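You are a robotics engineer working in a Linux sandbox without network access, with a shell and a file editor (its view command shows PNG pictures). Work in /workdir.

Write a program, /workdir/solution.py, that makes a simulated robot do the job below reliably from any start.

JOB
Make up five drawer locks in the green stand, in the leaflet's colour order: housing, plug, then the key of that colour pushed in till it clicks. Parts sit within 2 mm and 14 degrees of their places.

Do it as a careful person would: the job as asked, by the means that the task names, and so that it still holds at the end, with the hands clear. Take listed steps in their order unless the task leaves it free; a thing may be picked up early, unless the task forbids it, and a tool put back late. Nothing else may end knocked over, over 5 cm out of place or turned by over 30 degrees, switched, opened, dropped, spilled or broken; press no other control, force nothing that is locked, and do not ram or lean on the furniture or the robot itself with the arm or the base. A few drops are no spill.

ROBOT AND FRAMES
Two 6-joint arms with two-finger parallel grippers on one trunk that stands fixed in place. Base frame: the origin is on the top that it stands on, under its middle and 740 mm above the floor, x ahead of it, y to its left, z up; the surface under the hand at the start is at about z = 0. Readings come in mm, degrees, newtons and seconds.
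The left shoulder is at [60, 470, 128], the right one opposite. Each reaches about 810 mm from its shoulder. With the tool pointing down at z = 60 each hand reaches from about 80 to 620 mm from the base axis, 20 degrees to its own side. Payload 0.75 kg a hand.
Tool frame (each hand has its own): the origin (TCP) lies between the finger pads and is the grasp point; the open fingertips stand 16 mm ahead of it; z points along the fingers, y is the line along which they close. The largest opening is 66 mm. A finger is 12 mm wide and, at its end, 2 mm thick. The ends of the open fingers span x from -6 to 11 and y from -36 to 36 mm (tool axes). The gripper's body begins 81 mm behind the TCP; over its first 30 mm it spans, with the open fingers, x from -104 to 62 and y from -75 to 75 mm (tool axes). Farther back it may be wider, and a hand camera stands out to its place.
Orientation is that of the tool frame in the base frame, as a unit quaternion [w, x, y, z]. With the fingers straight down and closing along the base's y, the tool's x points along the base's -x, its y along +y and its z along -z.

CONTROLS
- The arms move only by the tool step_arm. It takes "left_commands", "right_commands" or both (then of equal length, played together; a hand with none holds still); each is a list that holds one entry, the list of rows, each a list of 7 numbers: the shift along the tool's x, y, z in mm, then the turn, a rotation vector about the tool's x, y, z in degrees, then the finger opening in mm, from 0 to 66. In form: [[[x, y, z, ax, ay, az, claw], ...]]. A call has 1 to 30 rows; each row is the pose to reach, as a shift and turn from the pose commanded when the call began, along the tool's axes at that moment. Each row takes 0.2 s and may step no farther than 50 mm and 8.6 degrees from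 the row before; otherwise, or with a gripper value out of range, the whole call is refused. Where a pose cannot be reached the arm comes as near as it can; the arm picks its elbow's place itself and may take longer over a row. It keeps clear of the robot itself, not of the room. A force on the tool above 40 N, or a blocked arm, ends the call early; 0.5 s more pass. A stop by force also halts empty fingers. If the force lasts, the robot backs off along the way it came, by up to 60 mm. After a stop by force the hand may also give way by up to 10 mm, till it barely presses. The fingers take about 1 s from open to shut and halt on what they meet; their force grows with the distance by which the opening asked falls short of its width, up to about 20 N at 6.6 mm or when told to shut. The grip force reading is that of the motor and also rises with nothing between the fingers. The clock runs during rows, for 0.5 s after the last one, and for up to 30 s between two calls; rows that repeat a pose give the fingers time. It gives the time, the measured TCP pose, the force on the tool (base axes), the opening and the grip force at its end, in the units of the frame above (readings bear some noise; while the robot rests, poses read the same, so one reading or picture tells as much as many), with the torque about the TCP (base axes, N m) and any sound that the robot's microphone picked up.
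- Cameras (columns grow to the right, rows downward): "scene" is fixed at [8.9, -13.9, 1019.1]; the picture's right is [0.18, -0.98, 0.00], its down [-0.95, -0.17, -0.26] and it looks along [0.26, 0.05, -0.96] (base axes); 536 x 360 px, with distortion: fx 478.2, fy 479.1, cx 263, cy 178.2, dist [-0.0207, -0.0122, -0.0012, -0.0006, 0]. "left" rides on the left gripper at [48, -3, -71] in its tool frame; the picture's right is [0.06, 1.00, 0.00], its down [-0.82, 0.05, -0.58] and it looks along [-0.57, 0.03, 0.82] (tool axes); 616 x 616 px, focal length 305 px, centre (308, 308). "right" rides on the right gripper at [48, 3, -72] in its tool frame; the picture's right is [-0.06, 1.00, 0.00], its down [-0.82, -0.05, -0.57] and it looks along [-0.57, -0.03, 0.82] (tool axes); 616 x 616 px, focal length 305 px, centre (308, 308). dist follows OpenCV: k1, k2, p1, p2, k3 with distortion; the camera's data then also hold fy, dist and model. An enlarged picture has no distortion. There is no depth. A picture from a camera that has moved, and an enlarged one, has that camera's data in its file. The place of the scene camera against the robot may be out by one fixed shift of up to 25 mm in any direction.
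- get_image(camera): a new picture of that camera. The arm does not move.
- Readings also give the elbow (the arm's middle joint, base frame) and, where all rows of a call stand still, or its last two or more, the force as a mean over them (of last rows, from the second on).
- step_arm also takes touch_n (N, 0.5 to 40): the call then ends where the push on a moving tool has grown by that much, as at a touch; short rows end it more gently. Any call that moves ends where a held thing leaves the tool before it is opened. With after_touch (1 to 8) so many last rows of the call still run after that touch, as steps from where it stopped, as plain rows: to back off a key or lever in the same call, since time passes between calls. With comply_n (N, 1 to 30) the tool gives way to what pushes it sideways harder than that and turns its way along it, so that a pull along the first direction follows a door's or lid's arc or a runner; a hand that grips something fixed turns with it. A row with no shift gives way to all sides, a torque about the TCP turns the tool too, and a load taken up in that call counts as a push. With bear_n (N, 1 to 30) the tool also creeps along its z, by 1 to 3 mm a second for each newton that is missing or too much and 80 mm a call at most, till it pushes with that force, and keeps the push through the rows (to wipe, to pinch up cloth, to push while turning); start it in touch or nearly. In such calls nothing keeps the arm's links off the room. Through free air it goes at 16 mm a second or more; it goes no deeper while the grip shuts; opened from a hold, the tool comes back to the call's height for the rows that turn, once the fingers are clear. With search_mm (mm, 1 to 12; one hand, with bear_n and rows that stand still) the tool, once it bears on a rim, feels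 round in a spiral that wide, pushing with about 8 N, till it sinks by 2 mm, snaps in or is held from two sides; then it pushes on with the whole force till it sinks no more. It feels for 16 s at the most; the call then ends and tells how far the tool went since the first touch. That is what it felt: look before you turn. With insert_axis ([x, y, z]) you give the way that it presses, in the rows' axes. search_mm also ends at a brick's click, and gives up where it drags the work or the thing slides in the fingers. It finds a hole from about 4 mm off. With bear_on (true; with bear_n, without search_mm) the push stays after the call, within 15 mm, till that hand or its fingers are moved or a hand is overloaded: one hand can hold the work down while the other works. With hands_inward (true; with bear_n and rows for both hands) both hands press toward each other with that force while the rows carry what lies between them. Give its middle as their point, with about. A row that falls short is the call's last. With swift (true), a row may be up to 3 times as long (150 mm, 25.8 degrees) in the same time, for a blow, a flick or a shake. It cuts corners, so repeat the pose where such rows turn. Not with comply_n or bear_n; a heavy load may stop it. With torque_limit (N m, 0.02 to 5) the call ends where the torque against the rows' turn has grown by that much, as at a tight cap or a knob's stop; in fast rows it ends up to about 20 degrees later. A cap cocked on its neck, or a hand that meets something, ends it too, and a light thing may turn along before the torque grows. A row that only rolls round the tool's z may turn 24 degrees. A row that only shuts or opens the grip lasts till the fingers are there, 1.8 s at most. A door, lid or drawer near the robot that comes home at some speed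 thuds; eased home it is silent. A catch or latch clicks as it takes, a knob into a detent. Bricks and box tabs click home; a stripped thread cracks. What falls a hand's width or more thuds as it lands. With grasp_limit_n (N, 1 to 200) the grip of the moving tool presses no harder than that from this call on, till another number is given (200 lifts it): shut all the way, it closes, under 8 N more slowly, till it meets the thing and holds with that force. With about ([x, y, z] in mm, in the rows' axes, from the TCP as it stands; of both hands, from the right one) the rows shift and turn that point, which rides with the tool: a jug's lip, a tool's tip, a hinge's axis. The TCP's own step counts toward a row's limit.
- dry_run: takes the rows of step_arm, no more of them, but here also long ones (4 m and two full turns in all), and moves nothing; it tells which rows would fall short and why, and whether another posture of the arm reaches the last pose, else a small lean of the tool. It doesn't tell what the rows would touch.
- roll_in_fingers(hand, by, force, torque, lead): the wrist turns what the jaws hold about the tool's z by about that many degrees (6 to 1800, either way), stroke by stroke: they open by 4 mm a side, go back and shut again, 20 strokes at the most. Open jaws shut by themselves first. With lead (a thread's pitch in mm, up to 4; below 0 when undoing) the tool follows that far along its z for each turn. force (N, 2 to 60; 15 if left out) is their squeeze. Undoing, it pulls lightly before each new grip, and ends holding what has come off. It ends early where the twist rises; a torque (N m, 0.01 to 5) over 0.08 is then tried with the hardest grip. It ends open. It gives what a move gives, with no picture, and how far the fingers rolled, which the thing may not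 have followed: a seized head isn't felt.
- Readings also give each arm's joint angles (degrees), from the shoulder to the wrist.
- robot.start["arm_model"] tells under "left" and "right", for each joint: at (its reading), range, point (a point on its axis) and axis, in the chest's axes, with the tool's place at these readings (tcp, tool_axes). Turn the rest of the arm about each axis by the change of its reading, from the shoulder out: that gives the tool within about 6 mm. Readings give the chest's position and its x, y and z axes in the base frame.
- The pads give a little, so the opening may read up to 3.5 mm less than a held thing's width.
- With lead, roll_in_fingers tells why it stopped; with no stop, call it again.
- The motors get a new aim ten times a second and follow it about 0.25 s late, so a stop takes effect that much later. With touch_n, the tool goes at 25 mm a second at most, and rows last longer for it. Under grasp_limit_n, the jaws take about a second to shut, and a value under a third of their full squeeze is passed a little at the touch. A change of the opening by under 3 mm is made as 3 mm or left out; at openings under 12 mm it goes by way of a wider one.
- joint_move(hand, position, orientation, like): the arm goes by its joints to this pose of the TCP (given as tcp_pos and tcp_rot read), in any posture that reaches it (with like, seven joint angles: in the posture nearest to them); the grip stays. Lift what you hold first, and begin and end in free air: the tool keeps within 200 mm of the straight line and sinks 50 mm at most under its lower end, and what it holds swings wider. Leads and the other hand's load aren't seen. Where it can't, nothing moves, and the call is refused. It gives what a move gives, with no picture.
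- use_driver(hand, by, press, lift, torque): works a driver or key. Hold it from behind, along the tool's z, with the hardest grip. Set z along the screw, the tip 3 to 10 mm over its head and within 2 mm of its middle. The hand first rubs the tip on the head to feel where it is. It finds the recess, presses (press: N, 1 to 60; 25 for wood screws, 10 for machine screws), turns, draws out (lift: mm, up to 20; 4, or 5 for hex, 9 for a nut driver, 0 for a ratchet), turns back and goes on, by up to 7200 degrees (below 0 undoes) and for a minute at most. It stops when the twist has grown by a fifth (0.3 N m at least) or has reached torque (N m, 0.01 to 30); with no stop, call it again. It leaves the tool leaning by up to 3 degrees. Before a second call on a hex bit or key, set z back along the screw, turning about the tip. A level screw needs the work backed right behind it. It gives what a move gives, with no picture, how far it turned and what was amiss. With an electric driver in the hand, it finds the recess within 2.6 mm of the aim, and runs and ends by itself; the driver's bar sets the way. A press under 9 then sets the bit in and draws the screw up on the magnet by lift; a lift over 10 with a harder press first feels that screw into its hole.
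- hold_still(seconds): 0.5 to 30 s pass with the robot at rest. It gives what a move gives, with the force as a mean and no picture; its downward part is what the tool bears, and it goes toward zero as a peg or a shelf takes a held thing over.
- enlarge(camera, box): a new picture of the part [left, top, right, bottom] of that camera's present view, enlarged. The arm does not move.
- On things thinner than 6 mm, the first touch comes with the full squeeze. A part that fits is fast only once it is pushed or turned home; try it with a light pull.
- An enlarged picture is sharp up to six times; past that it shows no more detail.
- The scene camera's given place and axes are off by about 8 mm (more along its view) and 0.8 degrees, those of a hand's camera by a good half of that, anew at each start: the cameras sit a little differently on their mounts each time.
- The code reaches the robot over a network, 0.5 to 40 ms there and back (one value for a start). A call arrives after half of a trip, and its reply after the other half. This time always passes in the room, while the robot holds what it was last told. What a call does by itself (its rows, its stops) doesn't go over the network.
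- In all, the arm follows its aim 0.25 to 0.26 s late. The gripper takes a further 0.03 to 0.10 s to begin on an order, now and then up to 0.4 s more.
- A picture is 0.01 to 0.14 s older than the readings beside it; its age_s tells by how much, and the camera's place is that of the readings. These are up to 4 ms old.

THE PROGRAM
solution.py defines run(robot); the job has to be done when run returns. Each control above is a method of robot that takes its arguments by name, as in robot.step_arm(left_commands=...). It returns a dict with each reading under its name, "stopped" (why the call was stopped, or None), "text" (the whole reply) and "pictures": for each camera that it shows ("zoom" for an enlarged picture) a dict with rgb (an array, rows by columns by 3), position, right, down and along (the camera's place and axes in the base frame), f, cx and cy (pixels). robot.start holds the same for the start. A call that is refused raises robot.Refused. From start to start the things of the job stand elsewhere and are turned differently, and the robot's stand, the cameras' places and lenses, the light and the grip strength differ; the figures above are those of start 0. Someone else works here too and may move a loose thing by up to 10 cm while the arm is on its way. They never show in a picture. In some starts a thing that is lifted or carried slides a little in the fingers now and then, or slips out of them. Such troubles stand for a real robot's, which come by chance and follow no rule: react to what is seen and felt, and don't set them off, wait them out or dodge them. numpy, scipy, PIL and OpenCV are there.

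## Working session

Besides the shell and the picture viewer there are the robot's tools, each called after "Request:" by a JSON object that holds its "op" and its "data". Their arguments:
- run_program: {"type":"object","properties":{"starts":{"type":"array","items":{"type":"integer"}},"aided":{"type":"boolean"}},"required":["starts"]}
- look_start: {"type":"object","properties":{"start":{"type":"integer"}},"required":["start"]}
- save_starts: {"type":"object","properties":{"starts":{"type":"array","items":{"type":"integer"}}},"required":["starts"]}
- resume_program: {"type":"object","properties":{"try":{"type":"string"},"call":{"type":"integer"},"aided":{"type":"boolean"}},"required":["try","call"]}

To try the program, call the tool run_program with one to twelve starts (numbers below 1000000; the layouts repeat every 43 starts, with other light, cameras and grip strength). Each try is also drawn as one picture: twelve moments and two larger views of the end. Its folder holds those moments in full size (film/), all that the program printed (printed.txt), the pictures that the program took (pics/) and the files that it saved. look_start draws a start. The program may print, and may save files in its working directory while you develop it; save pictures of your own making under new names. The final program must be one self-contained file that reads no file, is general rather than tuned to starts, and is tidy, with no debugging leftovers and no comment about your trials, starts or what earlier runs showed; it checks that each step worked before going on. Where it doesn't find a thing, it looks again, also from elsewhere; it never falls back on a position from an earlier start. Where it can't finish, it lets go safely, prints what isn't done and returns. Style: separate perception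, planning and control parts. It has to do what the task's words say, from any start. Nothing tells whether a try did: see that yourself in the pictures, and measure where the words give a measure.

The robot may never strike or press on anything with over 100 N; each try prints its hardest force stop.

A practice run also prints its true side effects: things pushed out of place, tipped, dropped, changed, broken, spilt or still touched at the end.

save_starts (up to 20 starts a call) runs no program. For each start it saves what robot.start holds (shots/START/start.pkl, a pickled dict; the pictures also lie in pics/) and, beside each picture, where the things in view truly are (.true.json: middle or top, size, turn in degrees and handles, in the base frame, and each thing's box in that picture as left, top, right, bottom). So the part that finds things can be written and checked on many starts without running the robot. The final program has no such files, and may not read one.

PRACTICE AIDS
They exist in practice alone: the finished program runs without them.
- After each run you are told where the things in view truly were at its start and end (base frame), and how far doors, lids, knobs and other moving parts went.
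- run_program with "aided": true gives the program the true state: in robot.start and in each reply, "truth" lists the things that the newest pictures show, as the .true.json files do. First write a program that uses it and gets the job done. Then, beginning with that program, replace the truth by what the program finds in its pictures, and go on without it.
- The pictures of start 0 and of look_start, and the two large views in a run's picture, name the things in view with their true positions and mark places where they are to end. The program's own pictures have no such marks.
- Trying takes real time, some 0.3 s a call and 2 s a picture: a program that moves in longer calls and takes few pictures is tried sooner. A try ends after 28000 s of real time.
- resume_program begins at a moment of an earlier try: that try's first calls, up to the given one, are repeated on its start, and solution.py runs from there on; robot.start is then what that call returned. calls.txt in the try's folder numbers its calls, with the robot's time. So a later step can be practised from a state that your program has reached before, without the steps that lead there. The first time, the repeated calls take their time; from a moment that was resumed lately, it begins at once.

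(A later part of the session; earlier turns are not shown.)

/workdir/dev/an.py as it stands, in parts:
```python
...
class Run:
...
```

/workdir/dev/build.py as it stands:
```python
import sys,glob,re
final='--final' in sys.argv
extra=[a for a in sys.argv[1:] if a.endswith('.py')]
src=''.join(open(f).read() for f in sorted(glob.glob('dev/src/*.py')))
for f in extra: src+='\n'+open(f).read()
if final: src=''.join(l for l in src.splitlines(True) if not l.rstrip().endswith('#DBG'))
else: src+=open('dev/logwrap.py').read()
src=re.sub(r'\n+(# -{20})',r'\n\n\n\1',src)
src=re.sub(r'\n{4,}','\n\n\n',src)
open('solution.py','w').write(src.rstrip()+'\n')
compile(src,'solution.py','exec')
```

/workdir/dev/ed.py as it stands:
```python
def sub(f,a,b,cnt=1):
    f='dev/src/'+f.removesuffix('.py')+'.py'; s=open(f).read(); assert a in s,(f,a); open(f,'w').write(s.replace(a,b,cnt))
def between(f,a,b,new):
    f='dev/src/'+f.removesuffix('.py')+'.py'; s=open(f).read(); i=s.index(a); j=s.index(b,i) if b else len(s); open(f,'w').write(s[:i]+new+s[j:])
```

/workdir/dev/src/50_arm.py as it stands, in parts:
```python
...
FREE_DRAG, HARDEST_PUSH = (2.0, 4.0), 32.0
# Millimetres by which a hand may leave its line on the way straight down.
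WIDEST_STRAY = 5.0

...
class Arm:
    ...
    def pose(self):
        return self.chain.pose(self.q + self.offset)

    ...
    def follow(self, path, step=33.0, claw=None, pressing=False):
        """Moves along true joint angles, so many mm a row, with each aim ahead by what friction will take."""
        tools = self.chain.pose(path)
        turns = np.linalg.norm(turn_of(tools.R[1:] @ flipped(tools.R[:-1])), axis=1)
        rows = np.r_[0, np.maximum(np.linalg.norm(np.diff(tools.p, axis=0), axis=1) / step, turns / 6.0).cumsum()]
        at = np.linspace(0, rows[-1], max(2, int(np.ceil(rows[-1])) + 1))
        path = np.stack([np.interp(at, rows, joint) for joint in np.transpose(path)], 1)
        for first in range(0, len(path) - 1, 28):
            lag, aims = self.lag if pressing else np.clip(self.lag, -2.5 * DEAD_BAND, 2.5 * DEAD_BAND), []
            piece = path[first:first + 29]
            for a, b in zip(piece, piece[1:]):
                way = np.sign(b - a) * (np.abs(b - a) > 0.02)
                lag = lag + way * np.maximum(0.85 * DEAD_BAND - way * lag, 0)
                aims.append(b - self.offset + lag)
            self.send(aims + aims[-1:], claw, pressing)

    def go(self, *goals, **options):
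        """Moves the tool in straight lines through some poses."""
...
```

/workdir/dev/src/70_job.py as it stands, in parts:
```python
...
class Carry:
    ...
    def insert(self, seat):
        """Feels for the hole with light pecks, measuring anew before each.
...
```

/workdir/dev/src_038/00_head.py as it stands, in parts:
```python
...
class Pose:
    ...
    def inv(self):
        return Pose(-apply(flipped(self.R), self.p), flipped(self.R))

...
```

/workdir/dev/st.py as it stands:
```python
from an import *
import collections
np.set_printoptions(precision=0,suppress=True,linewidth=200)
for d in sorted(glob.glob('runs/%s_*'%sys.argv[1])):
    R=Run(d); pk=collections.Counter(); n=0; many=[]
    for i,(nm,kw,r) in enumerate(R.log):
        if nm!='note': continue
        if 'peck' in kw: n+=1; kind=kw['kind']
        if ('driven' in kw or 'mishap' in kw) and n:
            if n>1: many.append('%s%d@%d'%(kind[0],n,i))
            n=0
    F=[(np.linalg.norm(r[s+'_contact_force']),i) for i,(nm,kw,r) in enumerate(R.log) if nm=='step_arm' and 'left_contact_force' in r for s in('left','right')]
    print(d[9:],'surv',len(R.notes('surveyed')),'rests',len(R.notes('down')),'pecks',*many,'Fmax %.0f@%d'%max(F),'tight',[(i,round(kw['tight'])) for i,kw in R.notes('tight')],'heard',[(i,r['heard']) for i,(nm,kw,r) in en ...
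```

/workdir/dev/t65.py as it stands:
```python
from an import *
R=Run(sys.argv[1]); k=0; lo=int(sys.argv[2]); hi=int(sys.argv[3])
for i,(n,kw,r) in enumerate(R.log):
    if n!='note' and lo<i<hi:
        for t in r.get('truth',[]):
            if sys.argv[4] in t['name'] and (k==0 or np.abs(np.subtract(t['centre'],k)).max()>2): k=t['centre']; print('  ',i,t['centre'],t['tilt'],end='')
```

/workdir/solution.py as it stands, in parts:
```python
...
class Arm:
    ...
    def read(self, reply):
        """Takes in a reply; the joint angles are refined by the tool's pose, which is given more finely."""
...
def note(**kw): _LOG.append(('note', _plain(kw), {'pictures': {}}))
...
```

Request:
{"op": "run_program", "data": {"starts": [461,74,117,56,29,14,24,439], "aided": true}}

```text
start 461: the program ran to its end; ended at 1146 s after 897 calls; force stops 0; side effects: none; picture: runs/041_start461/film.png
truly, at the start (base frame, mm): drawer lock housing middle [157.0, 182.0, 12.0], turned 104.0 degrees; green-capped plug middle [150.0, 371.0, 7.0], turned -174.0 degrees; drawer lock housing middle [248.0, 184.0, 12.0], turned -89.0 degrees; blue-capped plug middle [297.0, 205.0, 17.0], turned -64.0 degrees; drawer lock housing middle [124.0, 320.0, 12.0], turned 77.0 degrees; white-capped plug middle [201.0, 418.0, 7.0], turned -1.0 degrees; drawer lock housing middle [261.0, 437.0, 12.0], turned 6.0 degrees; red-capped plug middle [318.0, 95.0, 17.0], turned -94.0 degrees; drawer lock housing middle [368.0, 255.0, 12.0], turned -95.0 degrees; yellow-capped plug middle [103.0, 251.0, 17.0], turned -68.0 degrees; green key middle [141.0, -230.0, 31.0], turned -78.0 degrees; blue key middle [164.0, -336.0, 31.0], turned -78.0 degrees; white key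 middle [148.0, -266.0, 31.0], turned -78.0 degrees; red key middle [133.0, -195.0, 31.0], turned -78.0 degrees; yellow key middle [156.0, -301.0, 31.0], turned -78.0 degrees; sealed carton middle [570.0, -446.0, 98.0], turned -91.0 degrees
truly, at the end (base frame, mm): drawer lock housing middle [215.0, -80.0, 35.0], turned -90.0 degrees; drawer lock housing middle [215.0, -30.0, 35.0], turned -91.0 degrees; drawer lock housing middle [215.0, 70.0, 35.0], turned 90.0 degrees; white-capped plug middle [215.0, 21.0, 34.0], turned -88.0 degrees; drawer lock housing middle [215.0, 120.0, 35.0], turned 90.0 degrees; red-capped plug middle [215.0, -30.0, 34.0], turned 91.0 degrees; drawer lock housing middle [215.0, 20.0, 35.0], turned 90.0 degrees; yellow-capped plug middle [215.0, -80.0, 34.0], turned 90.0 degrees; green key middle [215.0, 121.0, 51.0], turned 93.0 degrees; blue key middle [215.0, 70.0, 50.0], turned 88.0 degrees; white key middle [215.0, 21.0, 50.0], turned -88.0 degrees; red key middle [215.0, -30.0, 50.0], turned -89.0 degrees; yellow key middle [214.0, -80.0, 50.0], turned -90.0 degrees; plug holder middle [281.0, 309.0, 12.0], turned -85.0 degrees; shell board middle [185.0, 310.0, 6.0], turned -90.0 degrees; sealed carton middle [570.0, -446.0, 98.0], turned -91.0 degrees
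the right arm was stopped: stopped in row 3 (right hand): the held thing left the tool; the commanded pose is now the measured one
All five locks are made up.

start 74: the program ran to its end; ended at 1103 s after 866 calls; force stops 0; side effects: none; picture: runs/041_start74/film.png
truly, at the start (base frame, mm): drawer lock housing middle [157.0, 182.0, 12.0], turned 104.0 degrees; green-capped plug middle [150.0, 371.0, 7.0], turned -174.0 degrees; drawer lock housing middle [248.0, 184.0, 12.0], turned -89.0 degrees; blue-capped plug middle [297.0, 205.0, 17.0], turned -64.0 degrees; drawer lock housing middle [124.0, 320.0, 12.0], turned 77.0 degrees; white-capped plug middle [201.0, 418.0, 7.0], turned -1.0 degrees; drawer lock housing middle [261.0, 437.0, 12.0], turned 6.0 degrees; red-capped plug middle [318.0, 95.0, 17.0], turned -94.0 degrees; drawer lock housing middle [368.0, 255.0, 12.0], turned -95.0 degrees; yellow-capped plug middle [103.0, 251.0, 17.0], turned -68.0 degrees; green key middle [141.0, -230.0, 31.0], turned -78.0 degrees; blue key middle [164.0, -336.0, 31.0], turned -78.0 degrees; white key middle [148.0, -266.0, 31.0], turned -78.0 degrees; red key middle [133.0, -195.0, 31.0], turned -78.0 degrees; yellow key middle [156.0, -301.0, 31.0], turned -78.0 degrees; sealed carton middle [570.0, -446.0, 98.0], turned -91.0 degrees
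truly, at the end (base frame, mm): drawer lock housing middle [215.0, -80.0, 35.0], turned 90.0 degrees; drawer lock housing middle [215.0, -30.0, 35.0], turned -90.0 degrees; blue-capped plug middle [215.0, 70.0, 34.0], turned -89.0 degrees; drawer lock housing middle [215.0, 70.0, 35.0], turned -90.0 degrees; white-capped plug middle [215.0, 20.0, 34.0], turned 92.0 degrees; drawer lock housing middle [215.0, 120.0, 35.0], turned 90.0 degrees; red-capped plug middle [215.0, -30.0, 34.0], turned -91.0 degrees; drawer lock housing middle [215.0, 20.0, 35.0], turned -90.0 degrees; yellow-capped plug middle [215.0, -80.0, 34.0], turned 93.0 degrees; green key middle [215.0, 120.0, 50.0], turned -90.0 degrees; blue key middle [214.0, 70.0, 50.0], turned 91.0 degrees; white key middle [216.0, 21.0, 50.0], turned -88.0 degrees; red key middle [215.0, -30.0, 50.0], turned -90.0 degrees; yellow key middle [216.0, -80.0, 50.0], turned -87.0 degrees; plug holder middle [281.0, 309.0, 12.0], turned -85.0 degrees; shell board middle [185.0, 310.0, 6.0], turned -90.0 degrees
All five locks are made up.

start 117: the program ran to its end; ended at 1098 s after 846 calls; force stops 0; side effects: none; picture: runs/041_start117/film.png
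truly, at the start (base frame, mm): drawer lock housing middle [157.0, 182.0, 12.0], turned 104.0 degrees; green-capped plug middle [150.0, 371.0, 7.0], turned -174.0 degrees; drawer lock housing middle [248.0, 184.0, 12.0], turned -89.0 degrees; blue-capped plug middle [297.0, 205.0, 17.0], turned -64.0 degrees; drawer lock housing middle [124.0, 320.0, 12.0], turned 77.0 degrees; white-capped plug middle [201.0, 418.0, 7.0], turned -1.0 degrees; drawer lock housing middle [261.0, 437.0, 12.0], turned 6.0 degrees; red-capped plug middle [318.0, 95.0, 17.0], turned -94.0 degrees; drawer lock housing middle [368.0, 255.0, 12.0], turned -95.0 degrees; yellow-capped plug middle [103.0, 251.0, 17.0], turned -68.0 degrees; green key middle [141.0, -230.0, 31.0], turned -78.0 degrees; blue key middle [164.0, -336.0, 31.0], turned -78.0 degrees; white key middle [148.0, -266.0, 31.0], turned -78.0 degrees; red key middle [133.0, -195.0, 31.0], turned -78.0 degrees; yellow key middle [156.0, -301.0, 31.0], turned -78.0 degrees; sealed carton middle [570.0, -446.0, 98.0], turned -91.0 degrees
truly, at the end (base frame, mm): drawer lock housing middle [215.0, -80.0, 35.0], turned -89.0 degrees; drawer lock housing middle [215.0, -30.0, 35.0], turned -90.0 degrees; blue-capped plug middle [215.0, 70.0, 34.0], turned -88.0 degrees; drawer lock housing middle [215.0, 70.0, 35.0], turned -89.0 degrees; white-capped plug middle [215.0, 20.0, 34.0], turned -89.0 degrees; drawer lock housing middle [215.0, 120.0, 35.0], turned 90.0 degrees; red-capped plug middle [215.0, -30.0, 34.0], turned 87.0 degrees; drawer lock housing middle [215.0, 20.0, 35.0], turned 90.0 degrees; yellow-capped plug middle [216.0, -80.0, 34.0], turned -89.0 degrees; green key middle [215.0, 120.0, 50.0], turned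 -94.0 degrees; blue key middle [214.0, 70.0, 50.0], turned 92.0 degrees; white key middle [214.0, 20.0, 50.0], turned -90.0 degrees; red key middle [215.0, -30.0, 50.0], turned -92.0 degrees; yellow key middle [216.0, -80.0, 50.0], turned -89.0 degrees; plug holder middle [281.0, 309.0, 12.0], turned -85.0 degrees; shell board middle [185.0, 310.0, 6.0], turned -90.0 degrees
All five locks are made up.

start 56: the program ran to its end; ended at 979 s after 755 calls; force stops 0; side effects: none; picture: runs/041_start56/film.png
truly, at the start (base frame, mm): drawer lock housing middle [334.0, 55.0, 12.0], turned 8.0 degrees; green-capped plug middle [296.0, 418.0, 17.0], turned -99.0 degrees; drawer lock housing middle [169.0, -37.0, 12.0], turned 33.0 degrees; blue-capped plug middle [185.0, 380.0, 17.0], turned 80.0 degrees; drawer lock housing middle [220.0, 183.0, 24.0], turned 138.0 degrees; white-capped plug middle [232.0, -61.0, 17.0], turned 104.0 degrees; drawer lock housing middle [262.0, 363.0, 12.0], turned 159.0 degrees; red-capped plug middle [159.0, 233.0, 17.0], turned 65.0 degrees; drawer lock housing middle [160.0, 164.0, 12.0], turned -136.0 degrees; yellow-capped plug middle [405.0, 172.0, 17.0], turned -99.0 degrees; green key middle [272.0, -338.0, 31.0], turned -52.0 degrees; blue key middle [338.0, -422.0, 31.0], turned -52.0 degrees; red key middle [249.0, -309.0, 31.0], turned -52.0 degrees; plug holder middle [335.0, 260.0, 12.0], turned -90.0 degrees; shell board middle [234.0, 250.0, 6.0], turned -84.0 degrees; leaflet middle [556.0, 20.0, 133.0], turned -88.0 degrees
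truly, at the end (base frame, mm): drawer lock housing middle [265.0, -130.0, 35.0], turned -90.0 degrees; drawer lock housing middle [265.0, -80.0, 35.0], turned -90.0 degrees; white-capped plug middle [265.0, -30.0, 34.0], turned -86.0 degrees; drawer lock housing middle [265.0, 70.0, 35.0], turned -90.0 degrees; red-capped plug middle [265.0, -81.0, 34.0], turned 89.0 degrees; drawer lock housing middle [265.0, -30.0, 35.0], turned -88.0 degrees; yellow-capped plug middle [265.0, -131.0, 34.0], turned -87.0 degrees; green key middle [265.0, 70.0, 50.0], turned 88.0 degrees; blue key middle [265.0, 20.0, 50.0], turned 91.0 degrees; white key middle [265.0, -30.0, 50.0], turned 95.0 degrees; red key middle [265.0, -80.0, 50.0], turned -90.0 degrees; yellow key middle [264.0, -131.0, 50.0], turned 93.0 degrees; key holder middle [290.0, -368.0, 16.0], turned -54.0 degrees; plug holder middle [335.0, 260.0, 12.0], turned -90.0 degrees; shell board middle [234.0, 250.0, 6.0], turned -84.0 degrees; sealed carton middle [620.0, -496.0, 98.0], turned -91.0 degrees
a housing is no longer where it was seen
the right arm refused a move: row 1 steps farther than a row can; nothing moved
the right arm was stopped: stopped in row 11 (right hand): the held thing left the tool; the commanded pose is now the measured one
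All five locks are made up.

start 29: the program ran to its end; ended at 919 s after 763 calls; force stops 0; side effects: none; picture: runs/041_start29/film.png
truly, at the start (base frame, mm): drawer lock housing middle [212.0, 178.0, 12.0], turned 158.0 degrees; green-capped plug middle [206.0, -4.0, 17.0], turned 135.0 degrees; drawer lock housing middle [309.0, 82.0, 12.0], turned 165.0 degrees; blue-capped plug middle [327.0, 360.0, 17.0], turned 39.0 degrees; drawer lock housing middle [451.0, 57.0, 12.0], turned -145.0 degrees; white-capped plug middle [216.0, 111.0, 17.0], turned -87.0 degrees; drawer lock housing middle [479.0, 245.0, 12.0], turned -77.0 degrees; red-capped plug middle [462.0, 122.0, 17.0], turned 127.0 degrees; drawer lock housing middle [265.0, 65.0, 12.0], turned -143.0 degrees; yellow-capped plug middle [369.0, 26.0, 17.0], turned 32.0 degrees; green key middle [319.0, -337.0, 31.0], turned -125.0 degrees; blue key middle [256.0, -425.0, 31.0], turned -125.0 degrees; white key middle [298.0, -367.0, 31.0], turned -125.0 degrees; red key middle [340.0, -308.0, 31.0], turned -125.0 degrees; yellow key middle [277.0, -396.0, 31.0], turned -125.0 degrees; plug holder middle [385.0, 210.0, 12.0], turned -90.0 degrees
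truly, at the end (base frame, mm): drawer lock housing middle [315.0, -30.0, 35.0], turned 89.0 degrees; drawer lock housing middle [315.0, -80.0, 35.0], turned 90.0 degrees; blue-capped plug middle [316.0, -30.0, 34.0], turned -90.0 degrees; drawer lock housing middle [315.0, -180.0, 35.0], turned 90.0 degrees; white-capped plug middle [316.0, -80.0, 34.0], turned -90.0 degrees; drawer lock housing middle [315.0, 20.0, 35.0], turned -90.0 degrees; red-capped plug middle [316.0, -130.0, 34.0], turned 93.0 degrees; drawer lock housing middle [315.0, -130.0, 35.0], turned 89.0 degrees; yellow-capped plug middle [316.0, -180.0, 34.0], turned -91.0 degrees; green key middle [316.0, 20.0, 50.0], turned -91.0 degrees; blue key middle [316.0, -30.0, 50.0], turned -89.0 degrees; white key middle [316.0, -80.0, 50.0], turned -91.0 degrees; red key middle [316.0, -130.0, 50.0], turned -87.0 degrees; yellow key middle [316.0, -180.0, 50.0], turned -92.0 degrees; key holder middle [301.0, -364.0, 16.0], turned -125.0 degrees; shell board middle [285.0, 210.0, 6.0], turned -90.0 degrees
All five locks are made up.

start 14: the program ran to its end; ended at 874 s after 727 calls; force stops 0; side effects: none; picture: runs/041_start14/film.png
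truly, at the start (base frame, mm): drawer lock housing middle [452.0, 108.0, 12.0], turned -127.0 degrees; green-capped plug middle [396.0, 357.0, 17.0], turned -64.0 degrees; drawer lock housing middle [227.0, 355.0, 12.0], turned -51.0 degrees; blue-capped plug middle [402.0, -27.0, 17.0], turned 80.0 degrees; drawer lock housing middle [333.0, 162.0, 12.0], turned 142.0 degrees; white-capped plug middle [418.0, 323.0, 17.0], turned 40.0 degrees; red-capped plug middle [215.0, 308.0, 17.0], turned 179.0 degrees; drawer lock housing middle [212.0, 45.0, 12.0], turned -16.0 degrees; yellow-capped plug middle [198.0, 251.0, 17.0], turned -28.0 degrees; green key middle [429.0, -218.0, 31.0], turned -106.0 degrees; blue key middle [398.0, -321.0, 31.0], turned -106.0 degrees; white key middle [419.0, -252.0, 31.0], turned -106.0 degrees; red key middle [439.0, -183.0, 31.0], turned -106.0 degrees; yellow key middle [408.0, -287.0, 31.0], turned -106.0 degrees; key holder middle [419.0, -252.0, 16.0], turned -106.0 degrees; shell board middle [285.0, 210.0, 6.0], turned -90.0 degrees
truly, at the end (base frame, mm): drawer lock housing middle [315.0, -130.0, 35.0], turned -90.0 degrees; blue-capped plug middle [315.0, -31.0, 34.0], turned 89.0 degrees; drawer lock housing middle [315.0, -80.0, 35.0], turned 90.0 degrees; white-capped plug middle [315.0, -80.0, 34.0], turned 87.0 degrees; drawer lock housing middle [315.0, -30.0, 35.0], turned 90.0 degrees; red-capped plug middle [315.0, -131.0, 34.0], turned 87.0 degrees; drawer lock housing middle [315.0, -180.0, 35.0], turned -90.0 degrees; yellow-capped plug middle [316.0, -180.0, 34.0], turned -86.0 degrees; green key middle [316.0, 20.0, 50.0], turned 87.0 degrees; blue key middle [316.0, -31.0, 50.0], turned -91.0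 degrees; white key middle [316.0, -80.0, 50.0], turned -94.0 degrees; red key middle [316.0, -131.0, 50.0], turned -93.0 degrees; yellow key middle [316.0, -180.0, 50.0], turned -86.0 degrees; key holder middle [417.0, -254.0, 16.0], turned -107.0 degrees; shell board middle [285.0, 210.0, 6.0], turned -90.0 degrees; plug holder middle [385.0, 210.0, 12.0], turned -90.0 degrees
All five locks are made up.

start 24: the program ran to its end; ended at 1089 s after 852 calls; force stops 0; side effects: none; picture: runs/041_start24/film.png
truly, at the start (base frame, mm): drawer lock housing middle [308.0, 327.0, 10.0], turned -13.0 degrees; green-capped plug middle [269.0, -133.0, 17.0], turned -20.0 degrees; drawer lock housing middle [233.0, 134.0, 12.0], turned 85.0 degrees; blue-capped plug middle [427.0, 103.0, 17.0], turned -105.0 degrees; drawer lock housing middle [195.0, 32.0, 12.0], turned -105.0 degrees; white-capped plug middle [319.0, 100.0, 17.0], turned 12.0 degrees; drawer lock housing middle [262.0, -7.0, 12.0], turned 118.0 degrees; red-capped plug middle [442.0, -35.0, 17.0], turned 161.0 degrees; drawer lock housing middle [420.0, -128.0, 12.0], turned 153.0 degrees; yellow-capped plug middle [401.0, 315.0, 17.0], turned -109.0 degrees; green key middle [386.0, -246.0, 31.0], turned -94.0 degrees; blue key middle [379.0, -354.0, 31.0], turned -94.0 degrees; white key middle [384.0, -282.0, 31.0], turned -94.0 degrees; red key middle [388.0, -210.0, 31.0], turned -94.0 degrees; yellow key middle [381.0, -318.0, 31.0], turned -94.0 degrees; plug holder middle [371.0, 263.0, 12.0], turned -87.0 degrees
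truly, at the end (base frame, mm): drawer lock housing middle [315.0, 20.0, 35.0], turned 90.0 degrees; green-capped plug middle [315.0, 20.0, 34.0], turned 87.0 degrees; drawer lock housing middle [315.0, -30.0, 35.0], turned 90.0 degrees; blue-capped plug middle [315.0, -30.0, 34.0], turned -87.0 degrees; drawer lock housing middle [315.0, -80.0, 35.0], turned -91.0 degrees; white-capped plug middle [315.0, -80.0, 34.0], turned 90.0 degrees; drawer lock housing middle [315.0, -130.0, 35.0], turned 89.0 degrees; red-capped plug middle [316.0, -130.0, 34.0], turned 90.0 degrees; drawer lock housing middle [315.0, -180.0, 35.0], turned 90.0 degrees; yellow-capped plug middle [316.0, -180.0, 34.0], turned 89.0 degrees; green key middle [316.0, 20.0, 50.0], turned -93.0 degrees; blue key middle [316.0, -30.0, 50.0], turned -87.0 degrees; white key middle [315.0, -80.0, 50.0], turned -90.0 degrees; red key middle [316.0, -130.0, 50.0], turned -90.0 degrees; yellow key middle [316.0, -180.0, 50.0], turned -90.0 degrees; key holder middle [384.0, -283.0, 16.0], turned -93.0 degrees
the right arm was stopped: stopped in row 3 (right hand): the held thing left the tool; the commanded pose is now the measured one
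the key sits badly in the fingers
All five locks are made up.

start 439: the program ran to its end; ended at 823 s after 672 calls; force stops 0; side effects: none; picture: runs/041_start439/film.png
truly, at the start (base frame, mm): drawer lock housing middle [312.0, 9.0, 12.0], turned -140.0 degrees; green-capped plug middle [129.0, 18.0, 17.0], turned -7.0 degrees; drawer lock housing middle [115.0, 125.0, 12.0], turned 101.0 degrees; blue-capped plug middle [255.0, 66.0, 17.0], turned 119.0 degrees; drawer lock housing middle [233.0, 276.0, 12.0], turned -136.0 degrees; white-capped plug middle [100.0, 52.0, 17.0], turned -117.0 degrees; drawer lock housing middle [339.0, 75.0, 12.0], turned 50.0 degrees; red-capped plug middle [361.0, -127.0, 17.0], turned 105.0 degrees; drawer lock housing middle [313.0, -55.0, 12.0], turned 29.0 degrees; yellow-capped plug middle [333.0, 331.0, 17.0], turned 172.0 degrees; green key middle [285.0, -220.0, 31.0], turned -106.0 degrees; blue key middle [256.0, -324.0, 31.0], turned -106.0 degrees; white key middle [275.0, -254.0, 31.0], turned -106.0 degrees; red key middle [295.0, -185.0, 31.0], turned -106.0 degrees; yellow key middle [266.0, -289.0, 31.0], turned -106.0 degrees; leaflet middle [492.0, -76.0, 133.0], turned -90.0 degrees
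truly, at the end (base frame, mm): drawer lock housing middle [215.0, -130.0, 35.0], turned 90.0 degrees; drawer lock housing middle [215.0, -30.0, 35.0], turned -90.0 degrees; blue-capped plug middle [215.0, -30.0, 34.0], turned -92.0 degrees; drawer lock housing middle [215.0, 20.0, 35.0], turned -90.0 degrees; white-capped plug middle [216.0, -80.0, 34.0], turned 93.0 degrees; drawer lock housing middle [215.0, -80.0, 35.0], turned -91.0 degrees; red-capped plug middle [215.0, -130.0, 34.0], turned 92.0 degrees; drawer lock housing middle [215.0, -180.0, 35.0], turned -90.0 degrees; yellow-capped plug middle [215.0, -180.0, 34.0], turned 89.0 degrees; green key middle [214.0, 20.0, 50.0], turned -89.0 degrees; blue key middle [215.0, -30.0, 51.0], turned -90.0 degrees; white key middle [216.0, -80.0, 51.0], turned -87.0 degrees; red key middle [215.0, -130.0, 50.0], turned -88.0 degrees; yellow key middle [215.0, -180.0, 50.0], turned -91.0 degrees; key holder middle [277.0, -254.0, 16.0], turned -106.0 degrees; plug holder middle [311.0, 229.0, 12.0], turned -84.0 degrees
All five locks are made up.
```

```bash
cd /workdir && export OMP_NUM_THREADS=1 OPENBLAS_NUM_THREADS=1; cp -r dev/src dev/src_041; python3 dev/st.py 041 2>&1 | cut -c1-200; for d in runs/041_start*; do python3 dev/tl.py $d 2>/dev/null | grep -A1 "press(" | cut -c1-200 | sed "s|^|${d#runs/} |" ; done | grep -v ' --'; python3 dev/tl.py runs/041_start56 | grep -B2 -A2 "refused" | cut -c1-300;  python3 dev/tl.py runs/041_start24 | grep -B3 -A2 "sits badly" | cut -c1-300
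```

```text
start117 surv 1 rests 5 pecks h2@613 h2@734 Fmax 18@668 tight [] heard [] mis [] minH 0.51 minIN 0.66 min2 0.44
start14 surv 1 rests 1 pecks h2@313 h2@530 Fmax 17@388 tight [] heard [] mis [] minH 0.39 minIN 0.59 min2 0.54
start24 surv 3 rests 3 pecks h2@422 Fmax 21@1887 tight [] heard [] mis [(1595, 'the right arm was stopthe held thing le'), (1756, 'the key sits badly in ')] minH 0.44 minIN 0.61 min2 0.32
start29 surv 1 rests 3 pecks h2@551 Fmax 18@1358 tight [] heard [] mis [] minH 0.52 minIN 0.66 min2 0.58
start439 surv 1 rests 0 pecks Fmax 18@1080 tight [] heard [] mis [] minH 0.56 minIN 0.66 min2 0.62
start461 surv 3 rests 3 pecks h3@457 h2@742 Fmax 18@1456 tight [] heard [] mis [(1533, 'the right arm was stopthe held thing le')] minH 0.49 minIN 0.65 min2 0.45
start56 surv 3 rests 0 pecks h3@368 Fmax 17@793 tight [] heard [] mis [(545, 'a housing is no longer'), (547, 'the right arm refused ow can; nothing m'), (1748, 'the right arm was stop the held thing 
start74 surv 3 rests 3 pecks h2@539 h2@721 Fmax 18@1636 tight [] heard [] mis [] minH 0.47 minIN 0.67 min2 0.41
041_start117 767 c296 t402 PICK plug l c625 (149.1 356.8 10.5) lean17 DRAG l c-142 lean35(-25.0 -37.4) press(-0.6 -0.2 -7.9)2N dr(-25.4 -30.4 -6.8)9N 
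041_start117 797 c312 t426 PICK plug l c126 (123.7 326.4 10.5) lean28 S61 saw[pg60/7] 
041_start24 1867 c730 t938 PICK key l cinf (191.1 -237.5 12.8) lean87 DRAG r c-53 lean0(8.8 44.1) press(1.2 0.5 0.8)12N dr(5.8 33.6 -24.4)15N 
041_start24 1891 c743 t957 PICK key l cinf (197.0 -203.8 12.8) lean87 saw[kw72/24] 
041_start461 773 c308 t408 PICK plug l c620 (149.1 356.8 10.4) lean17 DRAG l c-141 lean35(-25.0 -37.4) press(-0.7 1.1 -8.6)5N dr(-25.3 -30.1 -5.8)10N 
041_start461 801 c323 t432 PICK plug l c128 (123.9 326.7 10.4) lean28 S63 saw[pg60/7] 
041_start74 905 c316 t418 PICK plug l c638 (148.9 356.6 10.4) lean17 DRAG l c-142 lean35(-25.0 -37.4) press(-0.3 0.3 -8.0)3N dr(-25.8 -30.7 -7.2)9N 
041_start74 1079 SURVEY 10 parts 3 boards 
536 c206 t275 PICK housing r c54 (335.9 52.6 24.0) lean8 saw[] 
545 !!a housing is no longer where it was seen 
547 !!the right arm refused a move: row 1 steps farther than a row can; nothing moved 
548 c212 t291 PICK housing r c44 (170.0 -37.9 24.0) lean2 saw[hr73/1] 
558 c214 t294 PICK housing r c32 (169.7 -37.0 24.0) lean1 2nd55(0.1 0.0 -0.0) g(0.6 0.1 -0.7) H54 SEAT c41 H60 S63 H67 S62 peck7.4(-0.2 -0.2) drv4.8 S60 IN60/64(-0.1 0.1 -0.0 -0.0) 
1686 SURVEY 3 parts 3 boards 
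1687 c681 t828 PICK key r c9 (387.3 -273.6 59.0) lean5 S82 saw[ky86/44 kw35/1 h-35/61] 
1717 c683 t862 PICK key r c6 (388.5 -273.9 59.0) lean5 2nd32(1.3 1.8 3.7) g(0.7 -0.1 -0.9) H44(8.6 -0.9 2.2 -0.4 -51.2 -7.1) SEAT cinf 
1756 !!the key sits badly in the fingers 
1849 SURVEY 3 parts 3 boards 
1850 c726 t903 PICK key l cinf (191.2 -236.9 12.4) lean85 saw[kw66/1] 
```

```bash
cd /workdir && export OMP_NUM_THREADS=1 OPENBLAS_NUM_THREADS=1 && python3 - <<'E'
import sys; sys.path.insert(0,'dev')
from an import *
R=Run('runs/041_start56')
for i in range(532,550):
    n,kw,r=R.log[i]
    if n=='step_arm':
        s=[k for k in kw if 'commands' in k][0]; rows=np.array(kw[s][0]); print(i,s,len(rows),rows[0].round(1),rows[-1].round(1),r.get('right_tcp_pos'),r.get('right_joint angles'),[l[:150] for l in r.get('text','').split('\n') if 'short' in l])
    else: print(i,n,list(kw)[:2])
E
python3 dev/tl.py runs/041_start24 1540 2000 | cut -c1-330; python3 dev/t65.py runs/041_start24 1540 2000 "white key"; echo; python3 dev/tl.py runs/041_start74 900 1130 | cut -c1-250
```

```text
532 enlarge ['camera', 'box']
533 note ['cam', 'tool']
534 note ['refit', 'guess']
535 note ['seated', 'kind']
536 note ['pick', 'cost']
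537 left_commands 20 [-20.1  22.8  -9.2  -0.7   0.4   0.1  66. ] [   0.9  509.  -118.3    1.4    0.4   -0.8   66. ] [265.3, -468.3, 242.1] [-5.4, -29.9, 0.0, 115.6, 6.1, 93.5, -3.7] []
538 right_commands 22 [-31.5  17.3  -2.4  -0.7   0.7  -5.2  31.8] [-52.8 505.6 224.1  -8.6   2.7 -81.7  31.8] [335.7, 53.0, 66.6] [59.0, 52.3, 0.0, 38.0, 9.5, 84.9, -22.5] []
539 enlarge ['camera', 'box']
540 note ['cam', 'tool']
541 note ['spot']
542 note ['inspected', 'found']
543 right_commands 3 [-0.2  1.5 -8.1 -0.2  0.4  0.2 31.8] [ -1.1   2.4 -15.   -0.2   0.4   0.1  31.8] [335.5, 52.5, 82.4] [59.0, 52.5, 0.0, 34.6, 9.5, 88.3, -22.2] []
544 right_commands 2 [ -3.3   3.6 -27.5  -0.    0.1  -0.7  31.8] [ -3.3   3.6 -27.5  -0.    0.1  -0.7  31.8] [334.9, 50.7, 110.5] [59.0, 52.6, 0.0, 29.1, 9.5, 93.5, -21.9] []
545 note ['mishap']
546 right_commands 21 [ 15.8 -19.2 -48.    1.6  -2.1   3.4  66. ] [ 504.6   15.9 -208.1    6.7   -4.9   82.8   66. ] None None []
547 note ['mishap']
548 note ['pick', 'cost']
549 right_commands 8 [ 3.7 24.6 -0.4  0.2  0.5 -5.6 31.8] [115.2 152.2  33.2  -0.7   5.5 -37.4  31.8] [164.4, -35.5, 71.4] [73.9, 21.7, 0.0, 90.8, 6.4, 66.8, -47.8] []
S86 saw[ky89/37 kw86/1 h-33/33] 
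1563 c644 t798 PICK key r c-6 (378.8 -281.8 59.0) lean2 2nd68(0.2 0.3 0.1) g(0.1 1.0 -0.3) H67 SEAT c2 STOP stopped in row 3 (right hand): the held thing left the tool; 
1595 !!the right arm was stopped: stopped in row 3 (right hand): the held thing left the tool; the commanded pose is now the measured one 
1686 SURVEY 3 parts 3 boards 
1687 c681 t828 PICK key r c9 (387.3 -273.6 59.0) lean5 S82 saw[ky86/44 kw35/1 h-35/61] 
1717 c683 t862 PICK key r c6 (388.5 -273.9 59.0) lean5 2nd32(1.3 1.8 3.7) g(0.7 -0.1 -0.9) H44(8.6 -0.9 2.2 -0.4 -51.2 -7.1) SEAT cinf 
1756 !!the key sits badly in the fingers 
1849 SURVEY 3 parts 3 boards 
1850 c726 t903 PICK key l cinf (191.2 -236.9 12.4) lean85 saw[kw66/1] 
1857 c728 t935 PICK key l cinf (191.6 -237.2 12.9) lean87 DRAG r c-34 lean0(8.8 44.1) saw[kw85/1] 
1867 c730 t938 PICK key l cinf (191.1 -237.5 12.8) lean87 DRAG r c-53 lean0(8.8 44.1) press(1.2 0.5 0.8)12N dr(5.8 33.6 -24.4)15N 
1891 c743 t957 PICK key l cinf (197.0 -203.8 12.8) lean87 saw[kw72/24] 
1900 c745 t958 PICK key r c62 (193.0 -225.0 2.3) lean44 saw[kw72/1] 
1910 c747 t964 PICK key r c39 (193.2 -226.1 2.7) lean42 2nd57(1.2 -0.0 -1.0) g(0.1 -0.6 0.2) H79 SEAT c26 H70 S59 H71 S60 peck8.1(-2.0 -1.2) <snap> drv-1.2 S57 IN68/71(-0.4 -0.2 -1.7 -1.3) 
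1982 c783 t1001 PICK key r c4 (382.6 -208.6 59.0) lean5 S58 
   1564 [385.0, -283.0, 31.0] 0   1588 [385.0, -282.0, 57.0] 1   1589 [385.0, -282.0, 79.0] 1   1594 [409.0, -277.0, 36.0] 53   1738 [409.0, -277.0, 60.0] 69   1739 [409.0, -277.0, 83.0] 69   1744 [409.0, -277.0, 119.0] 69   1745 [233.0, -229.0, 43.0] 70   1746 [233.0, -231.0, 33.0] 69   1748 [230.0, -233.0, 22.0] 68   1750 [228.0, -236.0, 12.0] 68   1754 [225.0, -237.0, 13.0] 93   1887 [227.0, -227.0, 3.0] 90   1934 [226.0, -228.0, 30.0] 90   1935 [227.0, -229.0, 52.0] 90   1940 [311.0, -80.0, 94.0] 0   1946 [317.0, -79.0, 86.0] 1   1952 [315.0, -80.0, 83.0] 2   1954 [316.0, -80.0, 78.0] 2   1958 [314.0, -81.0, 72.0] 1   1961 [314.0, -81.0, 66.0] 2   1963 [314.0, -81.0, 60.0] 2   1965 [314.0, -81.0, 55.0] 2   1969 [315.0, -81.0, 51.0] 3
saw[pg36/1] 
905 c316 t418 PICK plug l c638 (148.9 356.6 10.4) lean17 DRAG l c-142 lean35(-25.0 -37.4) press(-0.3 0.3 -8.0)3N dr(-25.8 -30.7 -7.2)9N 
1079 SURVEY 10 parts 3 boards 
1080 c368 t462 PICK plug l c131 (119.9 329.7 9.0) lean32 S63 saw[pg48/1] 
1090 c371 t496 PICK plug l c122 (119.3 329.7 8.5) lean31 2nd41(-0.2 0.4 -2.1) g(-0.4 -0.0 2.1) H47 REST(110.0 140.0 33.0) c116 H47 
```

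```bash
cd /workdir && export OMP_NUM_THREADS=1 OPENBLAS_NUM_THREADS=1 && python3 - <<'E'
import sys; sys.path.insert(0,'dev')
from ed import *
sub('50_arm','''                aims.append(b - self.offset + lag)
''','''                aims.append(b - self.offset + lag)
            if np.linalg.norm(self.chain.pose(aims[0]).p - self.chain.pose(self.q + self.lag).p) > LONGEST_ROW:
                aims.insert(0, (self.q + self.lag + aims[0]) / 2)
''')
sub('50_arm','''# Millimetres by which a hand may leave its line on the way straight down.
WIDEST_STRAY = 5.0''','''# Millimetres by which a hand may leave its line on the way straight down, and that one row may take it.
WIDEST_STRAY, LONGEST_ROW = 5.0, 44.0''')
import glob
from an import *
M=[]
for d in sorted(glob.glob('runs/04[1]_start*')+glob.glob('runs/03[78]_start*')):
    R=Run(d)
    for n,kw,r in R.log:
        if n=='step_arm':
            rows=np.array(kw[[k for k in kw if 'commands' in k][0]][0]); p=np.vstack([np.zeros(6),rows[:,:6]])
            s=np.linalg.norm(np.diff(p[:,:3],axis=0),axis=1); Rs=Rotation.from_rotvec(p[:,3:],degrees=True); a=np.degrees((Rs[1:]*Rs[:-1].inv()).magnitude())
            M.append((s[0],s[1:].max(initial=0),a[0],a[1:].max(initial=0)))
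M=np.array(M); print(len(M)); print(np.sort(M,0)[-6:].round(1))
E
```

```text
16241
[[41.3 37.7  7.3  6.8]
 [41.4 37.8  7.4  6.9]
 [42.4 38.4  7.6  6.9]
 [42.7 38.9  7.6  6.9]
 [43.2 39.3  7.6  6.9]
 [54.  39.4  7.8  6.9]]
```

```bash
cd /workdir && export OMP_NUM_THREADS=1 OPENBLAS_NUM_THREADS=1 && cp -r dev/src dev/src_042 && python3 dev/build.py --final && wc -l solution.py && awk 'length>130' solution.py | head; grep -nE "note\(|open\(|pickle|truth|DBG|np\.load|imread|__import__|start [0-9]|trial|earlier" solution.py; grep -n "^import\|^from" solution.py; sed -n 1,30p solution.py; python3 - <<'E'
import ast,re
s=open('/workdir/solution.py').read(); t=ast.parse(s)
names=[n.name for n in ast.walk(t) if isinstance(n,(ast.FunctionDef,ast.ClassDef))]
for n in t.body:
    if isinstance(n,ast.Assign):
        names+=[x.id for tg in n.targets for x in ast.walk(tg) if isinstance(x,ast.Name)]
print([n for n in set(names) if len(re.findall(r'\b'+n+r'\b',s))<2 and not n.startswith('__')])
E
python3 dev/regress.py runs/041_start439 2>&1 | tail -3
```

```text
2558 solution.py
9:from contextlib import suppress
10:from itertools import cycle, product
12:import cv2
13:import numpy as np
14:from scipy.optimize import linear_sum_assignment
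15:from scipy.spatial.transform import Rotation
"""Makes up five drawer locks in the green stand: all housings, then all plugs, then all keys, in the leaflet's colour order.

Perception fits edge models of the fingers, the stand, the leaflet and the parts to pictures from the hand cameras.
Planning picks arms, grasps, places for a change of grip and clear routes.
Control moves the arms, feels each part into its lock and looks whether it is home before it goes on.
Lengths are in millimetres, angles in degrees and forces in newtons.
"""

from contextlib import suppress
from itertools import cycle, product

import cv2
import numpy as np
from scipy.optimize import linear_sum_assignment
from scipy.spatial.transform import Rotation


# ---------------------------------------------------------------- geometry

EX, EY, EZ = np.eye(3)
DOWN = np.diag([-1.0, 1.0, -1.0])


def unit(v):
    v = np.asarray(v, float)
    return v / np.maximum(np.linalg.norm(v, axis=-1, keepdims=True), 1e-9)


def turn(vector):
    """Rotation matrices of rotation vectors in degrees."""
[]
    log=pickle.load(open(d+'/log.pkl','rb'))
                    ~~~~^^^^^^^^^^^^^^^^^^^
FileNotFoundError: [Errno 2] No such file or directory: '/workdir/runs/runs/041_start439/log.pkl'
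```

```bash
cd /workdir && export OMP_NUM_THREADS=1 OPENBLAS_NUM_THREADS=1 && python3 dev/regress.py 041_start439 2>&1 | tail -3; grep -c "note(" solution.py; md5sum solution.py; cp solution.py dev/final_042.py
```

```text
All five locks are made up.
041_start439 672 672 worst 0 172 s
0
a2a83ee1e068002ae9c50fd60ef0382f  solution.py
```

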